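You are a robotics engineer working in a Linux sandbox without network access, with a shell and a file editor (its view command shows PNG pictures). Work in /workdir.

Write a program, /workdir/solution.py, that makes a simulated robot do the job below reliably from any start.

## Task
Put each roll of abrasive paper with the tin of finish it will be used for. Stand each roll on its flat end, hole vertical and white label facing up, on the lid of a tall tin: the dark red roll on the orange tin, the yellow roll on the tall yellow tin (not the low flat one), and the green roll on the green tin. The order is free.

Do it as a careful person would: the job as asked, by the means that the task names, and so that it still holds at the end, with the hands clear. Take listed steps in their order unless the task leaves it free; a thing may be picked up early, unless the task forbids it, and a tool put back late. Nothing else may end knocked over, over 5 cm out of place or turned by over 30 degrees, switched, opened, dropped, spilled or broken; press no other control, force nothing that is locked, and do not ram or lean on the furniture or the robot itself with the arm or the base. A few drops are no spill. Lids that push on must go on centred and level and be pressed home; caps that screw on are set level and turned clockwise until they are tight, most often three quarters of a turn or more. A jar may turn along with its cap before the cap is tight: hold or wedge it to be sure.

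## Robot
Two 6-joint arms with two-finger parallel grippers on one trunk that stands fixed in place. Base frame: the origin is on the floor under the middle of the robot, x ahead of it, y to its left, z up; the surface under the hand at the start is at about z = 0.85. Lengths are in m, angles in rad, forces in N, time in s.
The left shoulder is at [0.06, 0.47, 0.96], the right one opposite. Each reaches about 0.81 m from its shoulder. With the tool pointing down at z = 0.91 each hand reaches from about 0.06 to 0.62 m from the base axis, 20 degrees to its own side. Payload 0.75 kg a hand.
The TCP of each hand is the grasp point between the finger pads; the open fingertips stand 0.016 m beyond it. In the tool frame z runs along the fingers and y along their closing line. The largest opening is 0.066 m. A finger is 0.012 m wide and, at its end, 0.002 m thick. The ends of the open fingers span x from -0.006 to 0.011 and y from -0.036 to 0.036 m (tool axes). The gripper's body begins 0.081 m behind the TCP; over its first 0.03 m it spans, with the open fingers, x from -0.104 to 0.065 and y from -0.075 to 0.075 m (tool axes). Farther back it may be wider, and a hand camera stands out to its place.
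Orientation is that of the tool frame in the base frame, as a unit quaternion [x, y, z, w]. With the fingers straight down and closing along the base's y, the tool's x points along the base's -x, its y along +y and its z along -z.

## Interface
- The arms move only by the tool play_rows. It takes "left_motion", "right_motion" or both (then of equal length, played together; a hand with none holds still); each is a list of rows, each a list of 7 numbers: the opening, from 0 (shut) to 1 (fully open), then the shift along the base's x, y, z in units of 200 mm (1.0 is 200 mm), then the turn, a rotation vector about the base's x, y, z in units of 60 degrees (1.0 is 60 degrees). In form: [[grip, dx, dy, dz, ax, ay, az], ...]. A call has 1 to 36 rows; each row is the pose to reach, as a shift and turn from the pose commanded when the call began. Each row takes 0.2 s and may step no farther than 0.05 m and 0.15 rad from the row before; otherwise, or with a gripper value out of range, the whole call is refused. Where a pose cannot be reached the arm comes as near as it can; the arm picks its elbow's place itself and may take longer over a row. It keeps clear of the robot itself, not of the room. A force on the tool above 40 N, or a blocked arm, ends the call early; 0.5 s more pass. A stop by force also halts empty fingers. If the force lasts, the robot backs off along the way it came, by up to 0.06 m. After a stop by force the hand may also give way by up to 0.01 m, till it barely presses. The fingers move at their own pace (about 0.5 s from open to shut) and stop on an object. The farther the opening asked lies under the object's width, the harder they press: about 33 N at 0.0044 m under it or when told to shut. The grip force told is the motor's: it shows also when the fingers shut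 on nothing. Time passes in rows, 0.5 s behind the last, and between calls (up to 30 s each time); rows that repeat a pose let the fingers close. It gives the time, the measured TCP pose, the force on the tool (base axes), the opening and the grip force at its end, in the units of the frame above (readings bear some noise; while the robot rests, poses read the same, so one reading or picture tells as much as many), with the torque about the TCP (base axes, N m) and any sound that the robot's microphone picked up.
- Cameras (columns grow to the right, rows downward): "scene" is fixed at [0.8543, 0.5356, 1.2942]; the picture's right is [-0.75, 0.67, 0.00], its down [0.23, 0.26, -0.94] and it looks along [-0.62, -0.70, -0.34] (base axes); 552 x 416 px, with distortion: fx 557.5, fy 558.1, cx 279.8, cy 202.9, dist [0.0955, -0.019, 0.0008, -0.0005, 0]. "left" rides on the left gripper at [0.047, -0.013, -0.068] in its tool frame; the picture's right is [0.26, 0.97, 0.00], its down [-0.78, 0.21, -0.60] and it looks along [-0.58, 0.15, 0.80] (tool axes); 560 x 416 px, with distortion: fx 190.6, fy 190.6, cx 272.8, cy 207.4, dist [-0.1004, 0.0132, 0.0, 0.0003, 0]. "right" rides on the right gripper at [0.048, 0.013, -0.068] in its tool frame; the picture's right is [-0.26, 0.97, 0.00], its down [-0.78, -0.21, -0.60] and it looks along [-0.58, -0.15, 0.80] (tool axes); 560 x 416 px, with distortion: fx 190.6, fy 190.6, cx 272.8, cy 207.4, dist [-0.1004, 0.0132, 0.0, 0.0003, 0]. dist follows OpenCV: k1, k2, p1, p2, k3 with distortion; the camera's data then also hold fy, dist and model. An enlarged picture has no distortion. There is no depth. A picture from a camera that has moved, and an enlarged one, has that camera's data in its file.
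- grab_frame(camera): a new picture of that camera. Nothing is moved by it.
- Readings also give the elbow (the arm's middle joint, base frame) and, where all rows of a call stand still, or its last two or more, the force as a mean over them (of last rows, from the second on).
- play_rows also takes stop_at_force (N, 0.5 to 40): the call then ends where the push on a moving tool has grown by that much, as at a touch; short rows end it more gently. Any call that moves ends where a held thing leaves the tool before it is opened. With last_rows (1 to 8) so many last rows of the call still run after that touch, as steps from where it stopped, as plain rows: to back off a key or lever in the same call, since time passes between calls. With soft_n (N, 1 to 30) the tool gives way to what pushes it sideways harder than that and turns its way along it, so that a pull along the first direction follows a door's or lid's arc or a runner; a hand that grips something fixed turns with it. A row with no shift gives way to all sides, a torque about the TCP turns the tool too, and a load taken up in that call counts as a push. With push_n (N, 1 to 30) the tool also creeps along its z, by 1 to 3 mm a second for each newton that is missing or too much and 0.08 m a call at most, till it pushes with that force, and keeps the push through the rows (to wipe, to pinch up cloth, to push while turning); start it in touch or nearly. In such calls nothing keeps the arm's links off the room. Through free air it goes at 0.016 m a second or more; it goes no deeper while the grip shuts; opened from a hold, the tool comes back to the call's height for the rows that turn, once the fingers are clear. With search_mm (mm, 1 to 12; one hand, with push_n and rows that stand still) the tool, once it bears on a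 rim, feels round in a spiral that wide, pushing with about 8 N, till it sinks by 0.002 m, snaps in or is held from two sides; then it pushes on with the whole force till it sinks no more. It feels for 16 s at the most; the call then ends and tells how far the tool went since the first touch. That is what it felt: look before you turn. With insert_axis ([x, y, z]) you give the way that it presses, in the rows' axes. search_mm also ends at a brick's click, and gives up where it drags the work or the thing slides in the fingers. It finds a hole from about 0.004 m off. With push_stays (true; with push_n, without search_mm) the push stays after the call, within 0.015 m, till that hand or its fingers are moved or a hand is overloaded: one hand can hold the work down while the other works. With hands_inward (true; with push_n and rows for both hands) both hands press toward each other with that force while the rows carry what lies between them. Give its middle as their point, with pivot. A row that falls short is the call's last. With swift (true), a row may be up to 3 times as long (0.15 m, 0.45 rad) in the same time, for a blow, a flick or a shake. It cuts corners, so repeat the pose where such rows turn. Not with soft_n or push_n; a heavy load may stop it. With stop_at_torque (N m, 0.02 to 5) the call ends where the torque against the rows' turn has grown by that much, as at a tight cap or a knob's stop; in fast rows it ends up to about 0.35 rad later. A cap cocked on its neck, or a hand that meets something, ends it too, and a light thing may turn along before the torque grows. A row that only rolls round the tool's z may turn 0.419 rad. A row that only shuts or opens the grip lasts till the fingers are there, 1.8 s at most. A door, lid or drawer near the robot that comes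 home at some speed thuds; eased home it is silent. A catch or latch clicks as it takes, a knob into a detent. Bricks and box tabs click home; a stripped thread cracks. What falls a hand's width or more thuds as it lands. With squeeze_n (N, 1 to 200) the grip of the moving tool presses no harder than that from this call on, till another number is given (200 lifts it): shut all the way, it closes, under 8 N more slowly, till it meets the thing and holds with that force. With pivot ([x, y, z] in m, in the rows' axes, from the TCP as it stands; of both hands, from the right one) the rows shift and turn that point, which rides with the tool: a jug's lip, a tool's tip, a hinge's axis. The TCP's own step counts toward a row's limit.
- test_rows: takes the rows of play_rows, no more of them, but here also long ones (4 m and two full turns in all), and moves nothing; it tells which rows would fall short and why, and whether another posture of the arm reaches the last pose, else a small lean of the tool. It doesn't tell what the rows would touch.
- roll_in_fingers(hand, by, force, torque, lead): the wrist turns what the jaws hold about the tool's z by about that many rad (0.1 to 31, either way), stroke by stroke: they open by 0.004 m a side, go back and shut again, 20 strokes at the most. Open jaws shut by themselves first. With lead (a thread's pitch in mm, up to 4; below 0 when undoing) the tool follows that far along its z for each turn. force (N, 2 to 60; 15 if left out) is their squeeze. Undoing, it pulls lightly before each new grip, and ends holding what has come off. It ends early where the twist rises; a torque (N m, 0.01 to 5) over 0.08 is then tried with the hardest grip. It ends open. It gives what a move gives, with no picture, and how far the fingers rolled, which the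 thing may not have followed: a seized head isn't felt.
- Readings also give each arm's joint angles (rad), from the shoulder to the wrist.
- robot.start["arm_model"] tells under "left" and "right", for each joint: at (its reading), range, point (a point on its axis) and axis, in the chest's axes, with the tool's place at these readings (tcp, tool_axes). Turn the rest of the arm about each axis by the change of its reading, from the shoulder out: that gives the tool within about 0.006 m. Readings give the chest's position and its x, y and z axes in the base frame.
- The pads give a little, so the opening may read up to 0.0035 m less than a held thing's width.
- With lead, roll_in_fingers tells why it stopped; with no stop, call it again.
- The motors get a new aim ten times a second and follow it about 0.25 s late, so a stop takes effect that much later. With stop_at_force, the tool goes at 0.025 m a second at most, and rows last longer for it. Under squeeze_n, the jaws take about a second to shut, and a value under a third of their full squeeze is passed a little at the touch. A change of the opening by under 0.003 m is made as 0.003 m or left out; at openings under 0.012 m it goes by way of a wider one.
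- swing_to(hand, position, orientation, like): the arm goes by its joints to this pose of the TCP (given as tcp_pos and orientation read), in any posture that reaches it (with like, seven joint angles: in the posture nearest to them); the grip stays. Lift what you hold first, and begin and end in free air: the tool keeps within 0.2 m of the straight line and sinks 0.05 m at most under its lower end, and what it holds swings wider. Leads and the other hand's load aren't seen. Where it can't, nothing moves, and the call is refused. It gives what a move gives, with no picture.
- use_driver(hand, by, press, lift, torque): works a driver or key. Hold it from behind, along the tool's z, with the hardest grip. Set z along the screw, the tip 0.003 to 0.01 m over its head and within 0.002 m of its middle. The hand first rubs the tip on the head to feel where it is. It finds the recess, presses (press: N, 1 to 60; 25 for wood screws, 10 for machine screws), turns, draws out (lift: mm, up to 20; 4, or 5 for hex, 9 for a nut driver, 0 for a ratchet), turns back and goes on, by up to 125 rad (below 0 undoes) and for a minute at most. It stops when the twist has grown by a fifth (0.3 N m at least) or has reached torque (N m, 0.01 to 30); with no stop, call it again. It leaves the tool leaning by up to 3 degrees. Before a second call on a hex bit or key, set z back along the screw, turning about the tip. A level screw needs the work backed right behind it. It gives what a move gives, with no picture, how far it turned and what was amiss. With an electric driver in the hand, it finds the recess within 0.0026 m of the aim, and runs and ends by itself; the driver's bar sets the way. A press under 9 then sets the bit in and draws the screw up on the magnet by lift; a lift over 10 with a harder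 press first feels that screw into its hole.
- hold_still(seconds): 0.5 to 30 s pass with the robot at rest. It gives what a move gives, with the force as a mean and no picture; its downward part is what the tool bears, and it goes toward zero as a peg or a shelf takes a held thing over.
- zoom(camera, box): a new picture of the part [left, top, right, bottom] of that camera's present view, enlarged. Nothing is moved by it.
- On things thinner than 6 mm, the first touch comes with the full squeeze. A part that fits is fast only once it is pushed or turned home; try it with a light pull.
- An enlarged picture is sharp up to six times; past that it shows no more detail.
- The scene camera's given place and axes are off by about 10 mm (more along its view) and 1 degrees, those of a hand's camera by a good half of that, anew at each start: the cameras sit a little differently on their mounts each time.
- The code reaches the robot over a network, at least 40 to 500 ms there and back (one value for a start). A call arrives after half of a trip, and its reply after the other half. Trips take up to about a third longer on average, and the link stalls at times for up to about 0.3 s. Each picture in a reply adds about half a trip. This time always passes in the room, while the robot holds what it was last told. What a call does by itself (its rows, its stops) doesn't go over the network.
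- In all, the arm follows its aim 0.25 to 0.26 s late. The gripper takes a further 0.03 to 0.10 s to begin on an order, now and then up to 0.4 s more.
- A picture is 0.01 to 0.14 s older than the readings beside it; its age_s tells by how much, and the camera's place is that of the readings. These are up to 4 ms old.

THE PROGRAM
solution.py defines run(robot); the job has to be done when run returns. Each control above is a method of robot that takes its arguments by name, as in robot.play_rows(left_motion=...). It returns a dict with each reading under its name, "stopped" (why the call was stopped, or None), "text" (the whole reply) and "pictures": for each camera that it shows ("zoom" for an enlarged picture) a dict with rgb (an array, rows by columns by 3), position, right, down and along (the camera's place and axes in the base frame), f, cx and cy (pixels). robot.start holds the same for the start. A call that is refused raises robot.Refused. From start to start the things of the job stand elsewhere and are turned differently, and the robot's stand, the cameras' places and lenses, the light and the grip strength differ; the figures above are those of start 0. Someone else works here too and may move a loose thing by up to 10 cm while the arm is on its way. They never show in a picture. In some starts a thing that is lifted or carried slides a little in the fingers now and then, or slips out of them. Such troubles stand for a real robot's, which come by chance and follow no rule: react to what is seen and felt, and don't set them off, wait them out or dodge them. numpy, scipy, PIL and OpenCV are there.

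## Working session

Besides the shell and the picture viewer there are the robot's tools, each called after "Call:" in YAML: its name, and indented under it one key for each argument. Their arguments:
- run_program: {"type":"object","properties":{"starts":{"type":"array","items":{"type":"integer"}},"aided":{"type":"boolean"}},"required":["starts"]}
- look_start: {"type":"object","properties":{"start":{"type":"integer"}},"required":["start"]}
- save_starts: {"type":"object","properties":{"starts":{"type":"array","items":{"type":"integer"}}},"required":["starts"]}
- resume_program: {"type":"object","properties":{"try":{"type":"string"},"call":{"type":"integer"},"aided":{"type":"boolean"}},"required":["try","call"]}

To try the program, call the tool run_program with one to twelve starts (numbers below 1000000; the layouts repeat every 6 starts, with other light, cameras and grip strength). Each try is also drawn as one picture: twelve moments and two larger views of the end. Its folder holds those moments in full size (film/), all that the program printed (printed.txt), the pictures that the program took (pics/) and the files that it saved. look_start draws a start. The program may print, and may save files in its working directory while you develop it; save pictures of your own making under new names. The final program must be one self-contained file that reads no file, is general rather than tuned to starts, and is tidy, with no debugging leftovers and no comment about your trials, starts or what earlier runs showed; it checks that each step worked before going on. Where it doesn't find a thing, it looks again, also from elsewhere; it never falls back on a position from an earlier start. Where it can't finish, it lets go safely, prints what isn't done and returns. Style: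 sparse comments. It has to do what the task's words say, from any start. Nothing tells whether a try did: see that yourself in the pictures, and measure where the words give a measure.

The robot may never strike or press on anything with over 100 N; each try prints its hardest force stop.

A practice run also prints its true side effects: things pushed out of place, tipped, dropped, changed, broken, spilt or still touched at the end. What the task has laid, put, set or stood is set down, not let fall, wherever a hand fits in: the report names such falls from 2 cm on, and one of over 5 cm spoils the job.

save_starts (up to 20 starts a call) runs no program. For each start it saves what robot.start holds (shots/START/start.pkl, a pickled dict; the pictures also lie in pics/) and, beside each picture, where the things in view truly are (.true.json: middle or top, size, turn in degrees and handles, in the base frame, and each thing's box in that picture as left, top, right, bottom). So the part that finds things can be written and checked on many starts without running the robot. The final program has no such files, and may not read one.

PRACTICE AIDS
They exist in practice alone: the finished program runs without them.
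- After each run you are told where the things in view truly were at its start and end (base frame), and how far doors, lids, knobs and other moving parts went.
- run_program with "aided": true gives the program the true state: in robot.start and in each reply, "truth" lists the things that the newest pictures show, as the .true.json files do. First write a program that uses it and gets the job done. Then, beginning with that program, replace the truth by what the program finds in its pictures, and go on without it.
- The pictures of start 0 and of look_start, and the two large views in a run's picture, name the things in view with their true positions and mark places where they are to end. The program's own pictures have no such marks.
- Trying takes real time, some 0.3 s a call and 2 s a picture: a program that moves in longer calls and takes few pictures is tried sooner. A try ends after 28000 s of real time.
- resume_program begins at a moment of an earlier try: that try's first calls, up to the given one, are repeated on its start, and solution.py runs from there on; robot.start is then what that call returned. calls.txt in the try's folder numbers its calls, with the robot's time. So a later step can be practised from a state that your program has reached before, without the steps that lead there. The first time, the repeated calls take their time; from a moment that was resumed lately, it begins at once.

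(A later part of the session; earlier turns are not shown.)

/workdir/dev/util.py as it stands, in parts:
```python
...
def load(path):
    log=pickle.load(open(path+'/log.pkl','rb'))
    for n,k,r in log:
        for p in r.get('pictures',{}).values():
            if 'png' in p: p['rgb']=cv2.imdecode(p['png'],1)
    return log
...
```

Call:
run_program:
  starts: [600,601,602,603,604,605,90006,90007,90008,90009,90010,90011]
  aided: false

```text
start 600: the program ran to its end; ended at 170 s after 104 calls; force stops 0; side effects: none; picture: runs/021_start600/film.png
truly, at the start (base frame, m): abrasive roll middle [0.35, -0.245, 0.901], turned -90.0 degrees; varnish tin middle [0.502, -0.19, 0.909], turned -56.0 degrees; abrasive roll middle [0.344, 0.134, 0.899], turned -89.0 degrees; shellac tin middle [0.542, 0.175, 0.909], turned 67.0 degrees; abrasive roll middle [0.35, -0.095, 0.901], turned -90.0 degrees; hard wax oil tin middle [0.538, -0.011, 0.909], turned -168.0 degrees; battery pack middle [0.35, -0.17, 0.885], turned -90.0 degrees; tape measure middle [0.4, 0.13, 0.883], turned -90.0 degrees; oak rail middle [0.52, -0.4, 0.865], turned -97.0 degrees; glue brush middle [0.62, -0.38, 0.857], turned -90.0 degrees
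truly, at the end (base frame, m): abrasive roll middle [0.502, -0.193, 0.986], turned 12.0 degrees; varnish tin middle [0.502, -0.19, 0.909], turned -56.0 degrees; abrasive roll middle [0.541, 0.174, 0.986], turned 34.0 degrees; shellac tin middle [0.542, 0.175, 0.909], turned 67.0 degrees; abrasive roll middle [0.539, -0.013, 0.986], turned -169.0 degrees; hard wax oil tin middle [0.538, -0.011, 0.909], turned -168.0 degrees; ash board middle [0.38, 0.45, 0.86], turned 0.0 degrees; battery pack middle [0.35, -0.17, 0.885], turned -90.0 degrees; oak rail middle [0.52, -0.4, 0.865], turned -97.0 degrees; right dowel middle [0.57, 0.36, 0.898], slid to 0.0 (shut 0.0, open 0.014); walnut board middle [0.33, -0.57, 0.861], turned -90.0 degrees; tape measure middle [0.4, 0.13, 0.883], turned -90.0 degrees; left dowel middle [0.57, 0.5, 0.898], slid to 0.0 (shut 0.0, open 0.014); dowelled rail middle [0.57, 0.43, 0.87], turned -90.0 degrees; glue brush middle [0.62, -0.38, 0.857], turned -90.0 degrees
truly, parts that move: right dowel slides from 0 (shut) to 14 (open) mm: 0 at the start, 0 to 0 on the way, 0 at the end; left dowel slides from 0 (shut) to 14 (open) mm: 0 at the start, 0 to 0 on the way, 0 at the end

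start 601: the program ran to its end; ended at 193 s after 100 calls; force stops 0; side effects: none; picture: runs/021_start601/film.png
truly, at the start (base frame, m): abrasive roll middle [0.4, -0.145, 0.901], turned -90.0 degrees; varnish tin middle [0.557, -0.126, 0.909], turned -86.0 degrees; abrasive roll middle [0.394, 0.234, 0.899], turned -89.0 degrees; shellac tin middle [0.553, 0.286, 0.909], turned -172.0 degrees; abrasive roll middle [0.4, 0.005, 0.901], turned -90.0 degrees; hard wax oil tin middle [0.579, 0.075, 0.909], turned 32.0 degrees; battery pack middle [0.4, -0.07, 0.885], turned -90.0 degrees; tape measure middle [0.45, 0.23, 0.883], turned -90.0 degrees; oak rail middle [0.57, -0.3, 0.865], turned -97.0 degrees; middle bench drawer middle [0.479, 0.025, 0.695], slid to 0.0 (shut 0.0, open 0.36)
truly, at the end (base frame, m): abrasive roll middle [0.556, -0.126, 0.986], turned -13.0 degrees; varnish tin middle [0.557, -0.126, 0.909], turned -85.0 degrees; abrasive roll middle [0.553, 0.285, 0.986], turned 29.0 degrees; shellac tin middle [0.553, 0.286, 0.909], turned -172.0 degrees; abrasive roll middle [0.579, 0.071, 0.986], turned -166.0 degrees; hard wax oil tin middle [0.579, 0.075, 0.909], turned 32.0 degrees; walnut board middle [0.38, -0.47, 0.861], turned -90.0 degrees; tape measure middle [0.45, 0.23, 0.883], turned -90.0 degrees; ash board middle [0.43, 0.55, 0.86], turned 0.0 degrees; oak rail middle [0.57, -0.3, 0.865], turned -97.0 degrees; right dowel middle [0.62, 0.46, 0.898], slid to 0.0 (shut 0.0, open 0.014); battery pack middle [0.4, -0.07, 0.885], turned -90.0 degrees; dowelled rail middle [0.62, 0.53, 0.87], turned -90.0 degrees; ash offcut middle [0.315, 0.69, 0.862], turned -60.0 degrees
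truly, parts that move: middle bench drawer slides from 0 (shut) to 360 (open) mm: 0 at the start, 0 to 0 on the way, 0 at the end; right dowel slides from 0 (shut) to 14 (open) mm: 0 at the start, 0 to 0 on the way, 0 at the end; left dowel slides from 0 (shut) to 14 (open) mm: 0 at the start, 0 to 0 on the way, 0 at the end

start 602: the program ran to its end; ended at 164 s after 104 calls; force stops 0; side effects: none; picture: runs/021_start602/film.png
truly, at the start (base frame, m): abrasive roll middle [0.35, -0.245, 0.901], turned -90.0 degrees; varnish tin middle [0.583, -0.201, 0.909], turned 4.0 degrees; abrasive roll middle [0.344, 0.134, 0.899], turned -89.0 degrees; shellac tin middle [0.533, 0.162, 0.909], turned -70.0 degrees; abrasive roll middle [0.35, -0.095, 0.901], turned -90.0 degrees; hard wax oil tin middle [0.502, -0.012, 0.909], turned -171.0 degrees; battery pack middle [0.35, -0.17, 0.885], turned -90.0 degrees; tape measure middle [0.4, 0.13, 0.883], turned -90.0 degrees; oak rail middle [0.52, -0.4, 0.865], turned -97.0 degrees; middle bench drawer middle [0.429, -0.075, 0.695], slid to 0.0 (shut 0.0, open 0.36)
truly, at the end (base frame, m): abrasive roll middle [0.583, -0.2, 0.986], turned 6.0 degrees; varnish tin middle [0.583, -0.201, 0.909], turned 4.0 degrees; abrasive roll middle [0.533, 0.16, 0.986], turned 26.0 degrees; shellac tin middle [0.533, 0.162, 0.909], turned -70.0 degrees; abrasive roll middle [0.501, -0.02, 0.986], turned -174.0 degrees; hard wax oil tin middle [0.502, -0.012, 0.909], turned -171.0 degrees; ash board middle [0.38, 0.45, 0.86], turned 0.0 degrees; battery pack middle [0.35, -0.17, 0.885], turned -90.0 degrees; oak rail middle [0.52, -0.4, 0.865], turned -97.0 degrees; right dowel middle [0.57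, 0.36, 0.898], slid to 0.0 (shut 0.0, open 0.014); walnut board middle [0.33, -0.57, 0.861], turned -90.0 degrees; tape measure middle [0.4, 0.13, 0.883], turned -90.0 degrees; left dowel middle [0.57, 0.5, 0.898], slid to 0.0 (shut 0.0, open 0.014); dowelled rail middle [0.57, 0.43, 0.87], turned -90.0 degrees; glue brush middle [0.62, -0.38, 0.857], turned -90.0 degrees
truly, parts that move: middle bench drawer slides from 0 (shut) to 360 (open) mm: 0 at the start, 0 to 0 on the way, 0 at the end; left dowel slides from 0 (shut) to 14 (open) mm: 0 at the start, 0 to 0 on the way, 0 at the end; right dowel slides from 0 (shut) to 14 (open) mm: 0 at the start, 0 to 0 on the way, 0 at the end

start 603: the program ran to its end; ended at 167 s after 105 calls; force stops 0; side effects: none; picture: runs/021_start603/film.png
truly, at the start (base frame, m): abrasive roll middle [0.4, -0.195, 0.901], turned -90.0 degrees; varnish tin middle [0.599, -0.148, 0.909], turned -126.0 degrees; abrasive roll middle [0.394, 0.184, 0.899], turned -89.0 degrees; shellac tin middle [0.546, 0.261, 0.909], turned -102.0 degrees; abrasive roll middle [0.4, -0.045, 0.901], turned -90.0 degrees; hard wax oil tin middle [0.628, 0.025, 0.909], turned -179.0 degrees; battery pack middle [0.4, -0.12, 0.885], turned -90.0 degrees; tape measure middle [0.45, 0.18, 0.883], turned -90.0 degrees
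truly, at the end (base frame, m): abrasive roll middle [0.6, -0.153, 0.986], turned -11.0 degrees; varnish tin middle [0.599, -0.148, 0.909], turned -126.0 degrees; abrasive roll middle [0.547, 0.26, 0.986], turned 20.0 degrees; shellac tin middle [0.546, 0.261, 0.909], turned -102.0 degrees; abrasive roll middle [0.625, 0.023, 0.986], turned -167.0 degrees; hard wax oil tin middle [0.628, 0.025, 0.909], turned -179.0 degrees; ash board middle [0.43, 0.5, 0.86], turned 0.0 degrees; walnut board middle [0.38, -0.52, 0.861], turned -90.0 degrees; tape measure middle [0.45, 0.18, 0.883], turned -90.0 degrees; battery pack middle [0.4, -0.12, 0.885], turned -90.0 degrees; oak rail middle [0.57, -0.35, 0.865], turned -97.0 degrees; right dowel middle [0.62, 0.41, 0.898], slid to 0.0 (shut 0.0, open 0.014); ash offcut middle [0.315, 0.64, 0.862], turned -60.0 degrees; dowelled rail middle [0.62, 0.48, 0.87], turned -90.0 degrees; walnut offcut middle [0.38, 0.67, 0.862], turned -90.0 degrees; left dowel middle [0.62, 0.55, 0.898], slid to 0.0 (shut 0.0, open 0.014)
truly, parts that move: right dowel slides from 0 (shut) to 14 (open) mm: 0 at the start, 0 to 0 on the way, 0 at the end; left dowel slides from 0 (shut) to 14 (open) mm: 0 at the start, 0 to 0 on the way, 0 at the end

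start 604: the program ran to its end; ended at 182 s after 105 calls; force stops 0; side effects: none; picture: runs/021_start604/film.png
truly, at the start (base frame, m): abrasive roll middle [0.35, -0.245, 0.901], turned -90.0 degrees; varnish tin middle [0.496, -0.206, 0.909], turned 120.0 degrees; abrasive roll middle [0.344, 0.134, 0.899], turned -89.0 degrees; shellac tin middle [0.523, 0.168, 0.909], turned -144.0 degrees; abrasive roll middle [0.35, -0.095, 0.901], turned -90.0 degrees; hard wax oil tin middle [0.49, -0.031, 0.909], turned -60.0 degrees; tape measure middle [0.4, 0.13, 0.883], turned -90.0 degrees; battery pack middle [0.35, -0.17, 0.885], turned -90.0 degrees; oak rail middle [0.52, -0.4, 0.865], turned -97.0 degrees
truly, at the end (base frame, m): abrasive roll middle [0.497, -0.203, 0.986], turned 11.0 degrees; varnish tin middle [0.496, -0.206, 0.909], turned 120.0 degrees; abrasive roll middle [0.521, 0.173, 0.986], turned 21.0 degrees; shellac tin middle [0.523, 0.168, 0.909], turned -144.0 degrees; abrasive roll middle [0.488, -0.029, 0.986], turned -113.0 degrees; hard wax oil tin middle [0.49, -0.031, 0.909], turned -60.0 degrees; ash board middle [0.38, 0.45, 0.86], turned 0.0 degrees; battery pack middle [0.35, -0.17, 0.885], turned -90.0 degrees; oak rail middle [0.52, -0.4, 0.865], turned -97.0 degrees; right dowel middle [0.57, 0.36, 0.898], slid to 0.0 (shut 0.0, open 0.014); walnut board middle [0.33, -0.57, 0.861], turned -90.0 degrees; tape measure middle [0.4, 0.13, 0.883], turned -90.0 degrees; left dowel middle [0.57, 0.5, 0.898], slid to 0.0 (shut 0.0, open 0.014); ash offcut middle [0.265, 0.59, 0.862], turned -60.0 degrees; dowelled rail middle [0.57, 0.43, 0.87], turned -90.0 degrees; walnut offcut middle [0.33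, 0.62, 0.862], turned -90.0 degrees
truly, parts that move: right dowel slides from 0 (shut) to 14 (open) mm: 0 at the start, 0 to 0 on the way, 0 at the end; left dowel slides from 0 (shut) to 14 (open) mm: 0 at the start, 0 to 0 on the way, 0 at the end; middle bench drawer slides from 0 (shut) to 360 (open) mm: 0 at the start, 0 to 0 on the way, 0 at the end

start 605: the program ran to its end; ended at 173 s after 102 calls; force stops 0; side effects: none; picture: runs/021_start605/film.png
truly, at the start (base frame, m): abrasive roll middle [0.4, -0.245, 0.901], turned -90.0 degrees; varnish tin middle [0.551, -0.212, 0.909], turned -99.0 degrees; abrasive roll middle [0.394, 0.134, 0.899], turned -89.0 degrees; shellac tin middle [0.563, 0.204, 0.909], turned 151.0 degrees; abrasive roll middle [0.4, -0.095, 0.901], turned -90.0 degrees; hard wax oil tin middle [0.538, -0.031, 0.909], turned -120.0 degrees; battery pack middle [0.4, -0.17, 0.885], turned -90.0 degrees; tape measure middle [0.45, 0.13, 0.883], turned -90.0 degrees; ash board middle [0.43, 0.45, 0.86], turned 0.0 degrees
truly, at the end (base frame, m): abrasive roll middle [0.55, -0.21, 0.986], turned 8.0 degrees; varnish tin middle [0.551, -0.212, 0.909], turned -99.0 degrees; abrasive roll middle [0.561, 0.205, 0.986], turned 26.0 degrees; shellac tin middle [0.563, 0.204, 0.909], turned 151.0 degrees; abrasive roll middle [0.542, -0.033, 0.986], turned -161.0 degrees; hard wax oil tin middle [0.538, -0.031, 0.909], turned -120.0 degrees; ash board middle [0.43, 0.45, 0.86], turned 0.0 degrees; battery pack middle [0.4, -0.171, 0.885], turned -89.0 degrees; walnut board middle [0.38, -0.57, 0.861], turned -90.0 degrees; ash offcut middle [0.315, 0.59, 0.862], turned -60.0 degrees;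 oak rail middle [0.57, -0.4, 0.865], turned -97.0 degrees; tape measure middle [0.45, 0.13, 0.883], turned -90.0 degrees; right dowel middle [0.62, 0.36, 0.898], slid to 0.0 (shut 0.0, open 0.014); walnut offcut middle [0.38, 0.62, 0.862], turned -90.0 degrees; left dowel middle [0.62, 0.5, 0.898], slid to 0.0 (shut 0.0, open 0.014); dowelled rail middle [0.62, 0.43, 0.87], turned -90.0 degrees
truly, parts that move: middle bench drawer slides from 0 (shut) to 360 (open) mm: 0 at the start, 0 to 0 on the way, 0 at the end; right dowel slides from 0 (shut) to 14 (open) mm: 0 at the start, 0 to 0 on the way, 0 at the end; left dowel slides from 0 (shut) to 14 (open) mm: 0 at the start, 0 to 0 on the way, 0 at the end

start 90006: the program ran to its end; ended at 164 s after 104 calls; force stops 0; side effects: none; picture: runs/021_start90006/film.png
truly, at the start (base frame, m): abrasive roll middle [0.35, -0.245, 0.901], turned -90.0 degrees; varnish tin middle [0.502, -0.19, 0.909], turned -56.0 degrees; abrasive roll middle [0.344, 0.134, 0.899], turned -89.0 degrees; shellac tin middle [0.542, 0.175, 0.909], turned 67.0 degrees; abrasive roll middle [0.35, -0.095, 0.901], turned -90.0 degrees; hard wax oil tin middle [0.538, -0.011, 0.909], turned -168.0 degrees; battery pack middle [0.35, -0.17, 0.885], turned -90.0 degrees; tape measure middle [0.4, 0.13, 0.883], turned -90.0 degrees; oak rail middle [0.52, -0.4, 0.865], turned -97.0 degrees; glue brush middle [0.62, -0.38, 0.857], turned -90.0 degrees; ash board middle [0.38, 0.45, 0.86], turned 0.0 degrees
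truly, at the end (base frame, m): abrasive roll middle [0.502, -0.189, 0.986], turned 12.0 degrees; varnish tin middle [0.502, -0.19, 0.909], turned -56.0 degrees; abrasive roll middle [0.54, 0.175, 0.986], turned 24.0 degrees; shellac tin middle [0.542, 0.175, 0.909], turned 67.0 degrees; abrasive roll middle [0.539, -0.013, 0.986], turned -176.0 degrees; hard wax oil tin middle [0.538, -0.011, 0.909], turned -168.0 degrees; ash board middle [0.38, 0.45, 0.86], turned 0.0 degrees; battery pack middle [0.35, -0.17, 0.885], turned -90.0 degrees; oak rail middle [0.52, -0.4, 0.865], turned -97.0 degrees; right dowel middle [0.57, 0.36, 0.898], slid to 0.0 (shut 0.0, open 0.014); walnut board middle [0.33, -0.57, 0.861], turned -90.0 degrees; tape measure middle [0.4, 0.13, 0.883], turned -90.0 degrees; left dowel middle [0.57, 0.5, 0.898], slid to 0.0 (shut 0.0, open 0.014); ash offcut middle [0.265, 0.59, 0.862], turned -60.0 degrees; dowelled rail middle [0.57, 0.43, 0.87], turned -90.0 degrees; walnut offcut middle [0.33, 0.62, 0.862], turned -90.0 degrees
truly, parts that move: right dowel slides from 0 (shut) to 14 (open) mm: 0 at the start, 0 to 0 on the way, 0 at the end; left dowel slides from 0 (shut) to 14 (open) mm: 0 at the start, 0 to 0 on the way, 0 at the end

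start 90007: the program ran to its end; ended at 183 s after 99 calls; force stops 0; side effects: none; picture: runs/021_start90007/film.png
truly, at the start (base frame, m): abrasive roll middle [0.4, -0.145, 0.901], turned -90.0 degrees; varnish tin middle [0.557, -0.126, 0.909], turned -86.0 degrees; abrasive roll middle [0.394, 0.234, 0.899], turned -89.0 degrees; shellac tin middle [0.553, 0.286, 0.909], turned -172.0 degrees; abrasive roll middle [0.4, 0.005, 0.901], turned -90.0 degrees; hard wax oil tin middle [0.579, 0.075, 0.909], turned 32.0 degrees; battery pack middle [0.4, -0.07, 0.885], turned -90.0 degrees; tape measure middle [0.45, 0.23, 0.883], turned -90.0 degrees; oak rail middle [0.57, -0.3, 0.865], turned -97.0 degrees; ash board middle [0.43, 0.55, 0.86], turned 0.0 degrees
truly, at the end (base frame, m): abrasive roll middle [0.556, -0.123, 0.986], turned -17.0 degrees; varnish tin middle [0.557, -0.126, 0.909], turned -85.0 degrees; abrasive roll middle [0.552, 0.286, 0.986], turned 27.0 degrees; shellac tin middle [0.553, 0.286, 0.909], turned -172.0 degrees; abrasive roll middle [0.579, 0.072, 0.986], turned -166.0 degrees; hard wax oil tin middle [0.579, 0.075, 0.909], turned 32.0 degrees; walnut board middle [0.38, -0.47, 0.861], turned -90.0 degrees; tape measure middle [0.45, 0.23, 0.883], turned -90.0 degrees; ash board middle [0.43, 0.55, 0.86], turned 0.0 degrees; oak rail middle [0.57, -0.3, 0.865], turned -97.0 degrees; right dowel middle [0.62, 0.46, 0.898], slid to 0.0 (shut 0.0, open 0.014); battery pack middle [0.4, -0.07, 0.885], turned -90.0 degrees; dowelled rail middle [0.62, 0.53, 0.87], turned -90.0 degrees
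truly, parts that move: middle bench drawer slides from 0 (shut) to 360 (open) mm: 0 at the start, 0 to 0 on the way, 0 at the end; right dowel slides from 0 (shut) to 14 (open) mm: 0 at the start, 0 to 0 on the way, 0 at the end; left dowel slides from 0 (shut) to 14 (open) mm: 0 at the start, 0 to 0 on the way, 0 at the end

start 90008: the program ran to its end; ended at 183 s after 104 calls; force stops 0; side effects: none; picture: runs/021_start90008/film.png
truly, at the start (base frame, m): abrasive roll middle [0.35, -0.245, 0.901], turned -90.0 degrees; varnish tin middle [0.583, -0.201, 0.909], turned 4.0 degrees; abrasive roll middle [0.344, 0.134, 0.899], turned -89.0 degrees; shellac tin middle [0.533, 0.162, 0.909], turned -70.0 degrees; abrasive roll middle [0.35, -0.095, 0.901], turned -90.0 degrees; hard wax oil tin middle [0.502, -0.012, 0.909], turned -171.0 degrees; battery pack middle [0.35, -0.17, 0.885], turned -90.0 degrees; tape measure middle [0.4, 0.13, 0.883], turned -90.0 degrees; oak rail middle [0.52, -0.4, 0.865], turned -97.0 degrees; ash board middle [0.38, 0.45, 0.86], turned 0.0 degrees
truly, at the end (base frame, m): abrasive roll middle [0.583, -0.2, 0.986], turned -2.0 degrees; varnish tin middle [0.583, -0.201, 0.909], turned 4.0 degrees; abrasive roll middle [0.533, 0.161, 0.986], turned 26.0 degrees; shellac tin middle [0.533, 0.162, 0.909], turned -70.0 degrees; abrasive roll middle [0.501, -0.014, 0.986], turned -178.0 degrees; hard wax oil tin middle [0.502, -0.012, 0.909], turned -171.0 degrees; ash board middle [0.38, 0.45, 0.86], turned 0.0 degrees; battery pack middle [0.35, -0.17, 0.885], turned -90.0 degrees; oak rail middle [0.52, -0.4, 0.865], turned -97.0 degrees; right dowel middle [0.57, 0.36, 0.898], slid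 to 0.0 (shut 0.0, open 0.014); walnut board middle [0.33, -0.57, 0.861], turned -90.0 degrees; tape measure middle [0.4, 0.13, 0.883], turned -90.0 degrees; left dowel middle [0.57, 0.5, 0.898], slid to 0.0 (shut 0.0, open 0.014); dowelled rail middle [0.57, 0.43, 0.87], turned -90.0 degrees; glue brush middle [0.62, -0.38, 0.857], turned -90.0 degrees; wood shaving middle [0.49, -0.6, 0.852], turned -128.0 degrees
truly, parts that move: right dowel slides from 0 (shut) to 14 (open) mm: 0 at the start, 0 to 0 on the way, 0 at the end; left dowel slides from 0 (shut) to 14 (open) mm: 0 at the start, 0 to 0 on the way, 0 at the end

start 90009: the program ran to its end; ended at 159 s after 102 calls; force stops 0; side effects: none; picture: runs/021_start90009/film.png
truly, at the start (base frame, m): abrasive roll middle [0.4, -0.195, 0.901], turned -90.0 degrees; varnish tin middle [0.599, -0.148, 0.909], turned -126.0 degrees; abrasive roll middle [0.394, 0.184, 0.899], turned -89.0 degrees; shellac tin middle [0.546, 0.261, 0.909], turned -102.0 degrees; abrasive roll middle [0.4, -0.045, 0.901], turned -90.0 degrees; hard wax oil tin middle [0.628, 0.025, 0.909], turned -179.0 degrees; battery pack middle [0.4, -0.12, 0.885], turned -90.0 degrees; tape measure middle [0.45, 0.18, 0.883], turned -90.0 degrees; oak rail middle [0.57, -0.35, 0.865], turned -97.0 degrees
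truly, at the end (base frame, m): abrasive roll middle [0.598, -0.153, 0.986], turned -3.0 degrees; varnish tin middle [0.599, -0.148, 0.909], turned -126.0 degrees; abrasive roll middle [0.546, 0.26, 0.986], turned 12.0 degrees; shellac tin middle [0.546, 0.261, 0.909], turned -102.0 degrees; abrasive roll middle [0.628, 0.015, 0.986], turned -174.0 degrees; hard wax oil tin middle [0.628, 0.025, 0.909], turned -179.0 degrees; ash board middle [0.43, 0.5, 0.86], turned 0.0 degrees; walnut board middle [0.38, -0.52, 0.861], turned -90.0 degrees; tape measure middle [0.45, 0.18, 0.883], turned -90.0 degrees; battery pack middle [0.4, -0.12, 0.885], turned -90.0 degrees; oak rail middle [0.57, -0.35, 0.865], turned -97.0 degrees; right dowel middle [0.62, 0.41, 0.898], slid to 0.0 (shut 0.0, open 0.014); ash offcut middle [0.315, 0.64, 0.862], turned -60.0 degrees; dowelled rail middle [0.62, 0.48, 0.87], turned -90.0 degrees; walnut offcut middle [0.38, 0.67, 0.862], turned -90.0 degrees; left dowel middle [0.62, 0.55, 0.898], slid to 0.0 (shut 0.0, open 0.014)
truly, parts that move: right dowel slides from 0 (shut) to 14 (open) mm: 0 at the start, 0 to 0 on the way, 0 at the end; left dowel slides from 0 (shut) to 14 (open) mm: 0 at the start, 0 to 0 on the way, 0 at the end

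start 90010: the program ran to its end; ended at 169 s after 106 calls; force stops 0; side effects: none; picture: runs/021_start90010/film.png
truly, at the start (base frame, m): abrasive roll middle [0.35, -0.245, 0.901], turned -90.0 degrees; varnish tin middle [0.496, -0.206, 0.909], turned 120.0 degrees; abrasive roll middle [0.344, 0.134, 0.899], turned -89.0 degrees; shellac tin middle [0.523, 0.168, 0.909], turned -144.0 degrees; abrasive roll middle [0.35, -0.095, 0.901], turned -90.0 degrees; hard wax oil tin middle [0.49, -0.031, 0.909], turned -60.0 degrees; battery pack middle [0.35, -0.17, 0.885], turned -90.0 degrees; tape measure middle [0.4, 0.13, 0.883], turned -90.0 degrees; oak rail middle [0.52, -0.4, 0.865], turned -97.0 degrees; middle bench drawer middle [0.429, -0.075, 0.695], slid to 0.0 (shut 0.0, open 0.36); glue brush middle [0.62, -0.38, 0.857], turned -90.0 degrees
truly, at the end (base frame, m): abrasive roll middle [0.495, -0.199, 0.986], turned 8.0 degrees; varnish tin middle [0.496, -0.206, 0.909], turned 120.0 degrees; abrasive roll middle [0.523, 0.17, 0.986], turned 25.0 degrees; shellac tin middle [0.523, 0.168, 0.909], turned -144.0 degrees; abrasive roll middle [0.487, -0.028, 0.986], turned -113.0 degrees; hard wax oil tin middle [0.49, -0.031, 0.909], turned -60.0 degrees; ash board middle [0.38, 0.45, 0.86], turned 0.0 degrees; battery pack middle [0.35, -0.169, 0.885], turned -90.0 degrees; oak rail middle [0.52, -0.4, 0.865], turned -97.0 degrees; right dowel middle [0.57, 0.36, 0.898], slid to 0.0 (shut 0.0, open 0.014); walnut board middle [0.33, -0.57, 0.861], turned -90.0 degrees; tape measure middle [0.4, 0.13, 0.883], turned -90.0 degrees; left dowel middle [0.57, 0.5, 0.898], slid to 0.0 (shut 0.0, open 0.014); dowelled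 rail middle [0.57, 0.43, 0.87], turned -90.0 degrees; ash offcut middle [0.265, 0.59, 0.862], turned -60.0 degrees; walnut offcut middle [0.33, 0.62, 0.862], turned -90.0 degrees
truly, parts that move: middle bench drawer slides from 0 (shut) to 360 (open) mm: 0 at the start, 0 to 0 on the way, 0 at the end; left dowel slides from 0 (shut) to 14 (open) mm: 0 at the start, 0 to 0 on the way, 0 at the end; right dowel slides from 0 (shut) to 14 (open) mm: 0 at the start, 0 to 0 on the way, 0 at the end

start 90011: the program ran to its end; ended at 181 s after 107 calls; force stops 0; side effects: none; picture: runs/021_start90011/film.png
truly, at the start (base frame, m): abrasive roll middle [0.4, -0.245, 0.901], turned -90.0 degrees; varnish tin middle [0.551, -0.212, 0.909], turned -99.0 degrees; abrasive roll middle [0.394, 0.134, 0.899], turned -89.0 degrees; shellac tin middle [0.563, 0.204, 0.909], turned 152.0 degrees; abrasive roll middle [0.4, -0.095, 0.901], turned -90.0 degrees; hard wax oil tin middle [0.538, -0.031, 0.909], turned -120.0 degrees; battery pack middle [0.4, -0.17, 0.885], turned -90.0 degrees; tape measure middle [0.45, 0.13, 0.883], turned -90.0 degrees; oak rail middle [0.57, -0.4, 0.865], turned -97.0 degrees; ash board middle [0.43, 0.45, 0.86], turned 0.0 degrees
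truly, at the end (base frame, m): abrasive roll middle [0.548, -0.214, 0.986], turned 5.0 degrees; varnish tin middle [0.551, -0.212, 0.909], turned -99.0 degrees; abrasive roll middle [0.562, 0.204, 0.986], turned 19.0 degrees; shellac tin middle [0.563, 0.204, 0.909], turned 151.0 degrees; abrasive roll middle [0.537, -0.033, 0.986], turned -175.0 degrees; hard wax oil tin middle [0.538, -0.031, 0.909], turned -120.0 degrees; ash board middle [0.43, 0.45, 0.86], turned 0.0 degrees; battery pack middle [0.4, -0.17, 0.885], turned -90.0 degrees; walnut board middle [0.38, -0.57, 0.861], turned -90.0 degrees; ash offcut middle [0.315, 0.59, 0.862], turned -60.0 degrees; oak rail middle [0.57, -0.4, 0.865], turned -97.0 degrees; tape measure middle [0.45, 0.13, 0.883], turned -90.0 degrees; right dowel middle [0.62, 0.36, 0.898], slid to 0.0 (shut 0.0, open 0.014); walnut offcut middle [0.38, 0.62, 0.862], turned -90.0 degrees; left dowel middle [0.62, 0.5, 0.898], slid to 0.0 (shut 0.0, open 0.014); dowelled rail middle [0.62, 0.43, 0.87], turned -90.0 degrees
truly, parts that move: right dowel slides from 0 (shut) to 14 (open) mm: 0 at the start, 0 to 0 on the way, 0 at the end; left dowel slides from 0 (shut) to 14 (open) mm: 0 at the start, 0 to 0 on the way, 0 at the end
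```

```bash
cd /workdir; cat runs/021_*/printed.txt | wc -c; ls runs/021_start600/pics | tail -6; python3 - <<'E'
import glob,json,cv2,numpy as np
tins={0:[(.538,-.011),(.502,-.19),(.542,.175)],1:[(.579,.075),(.557,-.126),(.553,.286)],2:[(.502,-.012),(.583,-.201),(.533,.162)],
3:[(.628,.025),(.599,-.148),(.546,.261)],4:[(.49,-.031),(.496,-.206),(.523,.168)],5:[(.538,-.031),(.551,-.212),(.563,.204)]}
rows=[]
for d in sorted(glob.glob('runs/021_*')):
    s=int(d.split('start')[1]);P=[p for p in sorted(glob.glob(d+'/pics/*.png'))][-4:];tiles=[]
    for xy in tins[s%6]:
        best=None
        for p in P:
            c=json.load(open(p[:-4]+'.json'));c=c.get('camera',c) if isinstance(c.get('camera'),dict) else c
            r=np.array([*xy,.98])-c['position'];x,y,z=(r@np.array(c[k]) for k in('right','down','along'))
            u,v=c['cx']+c['f']*x/z,c['cy']+c['f']*y/z;cost=np.hypot(u-c['cx'],v-c['cy']+40) if z>0 else 1e9
            if best is None or cost<best[0]: best=cost,p,u,v
        t=cv2.resize(cv2.getRectSubPix(cv2.imread(best[1]),(150,150),(float(best[2]),float(best[3]))),(200,200),interpolation=cv2.INTER_CUBIC)
        cv2.putText(t,str(s),(3,16),0,.55,(255,0,255),2);tiles.append(t)
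    rows.append(np.hstack(tiles))
cv2.imwrite('view/labels.png',np.vstack([np.hstack(rows[i:i+2]) for i in range(0,12,2)]))
E
```

```text
0
119_right.json
119_right.png
121_right.json
121_right.png
124_left.json
124_left.png
```

View /workdir/view/labels.png

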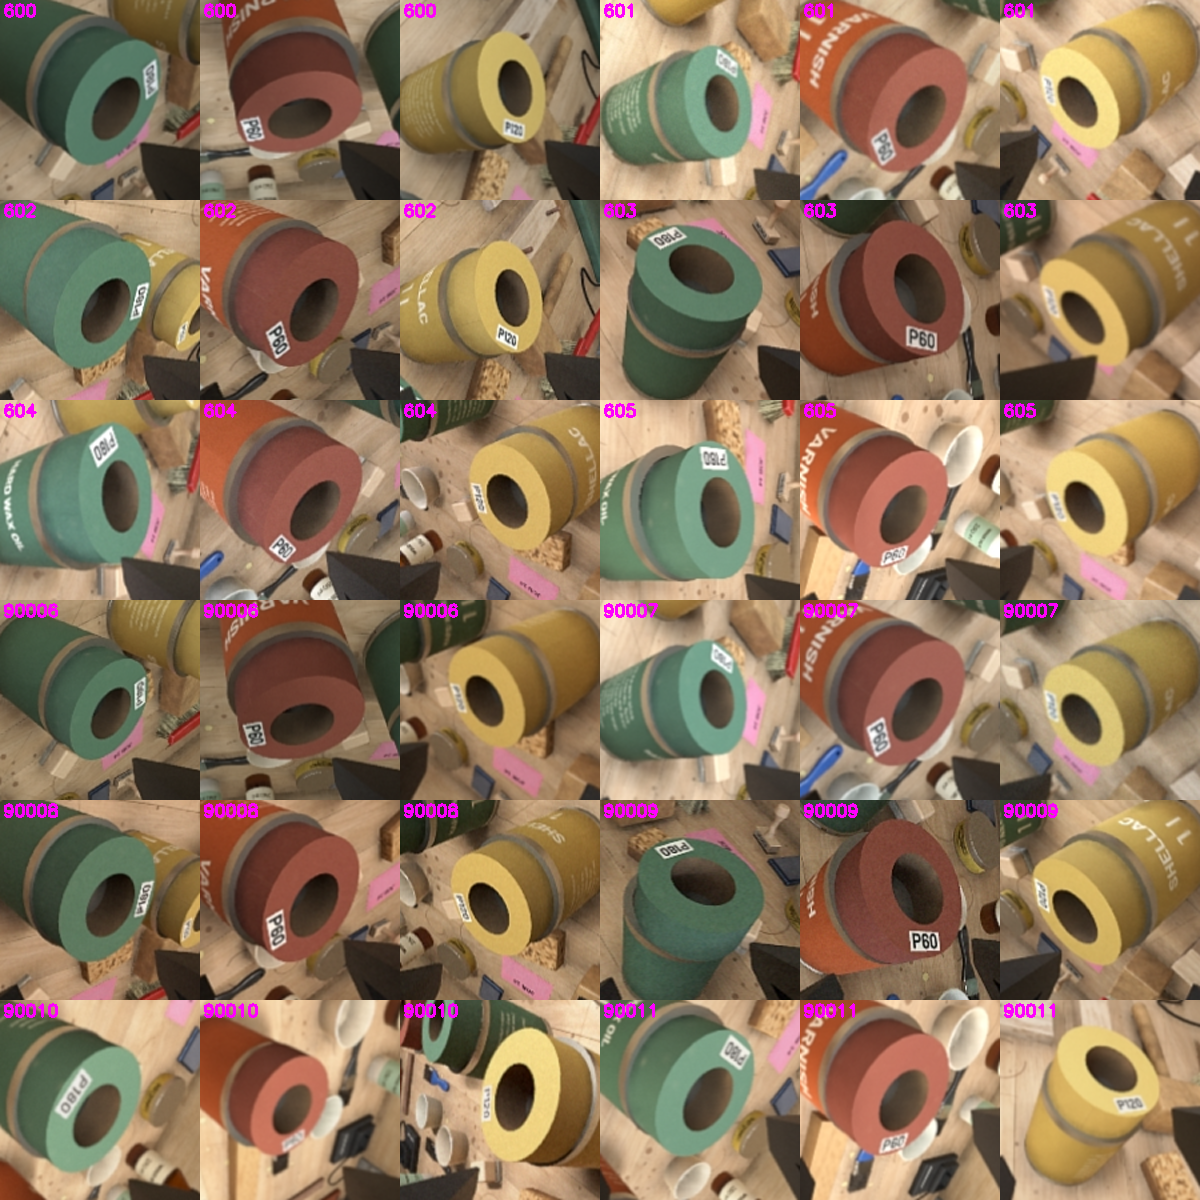

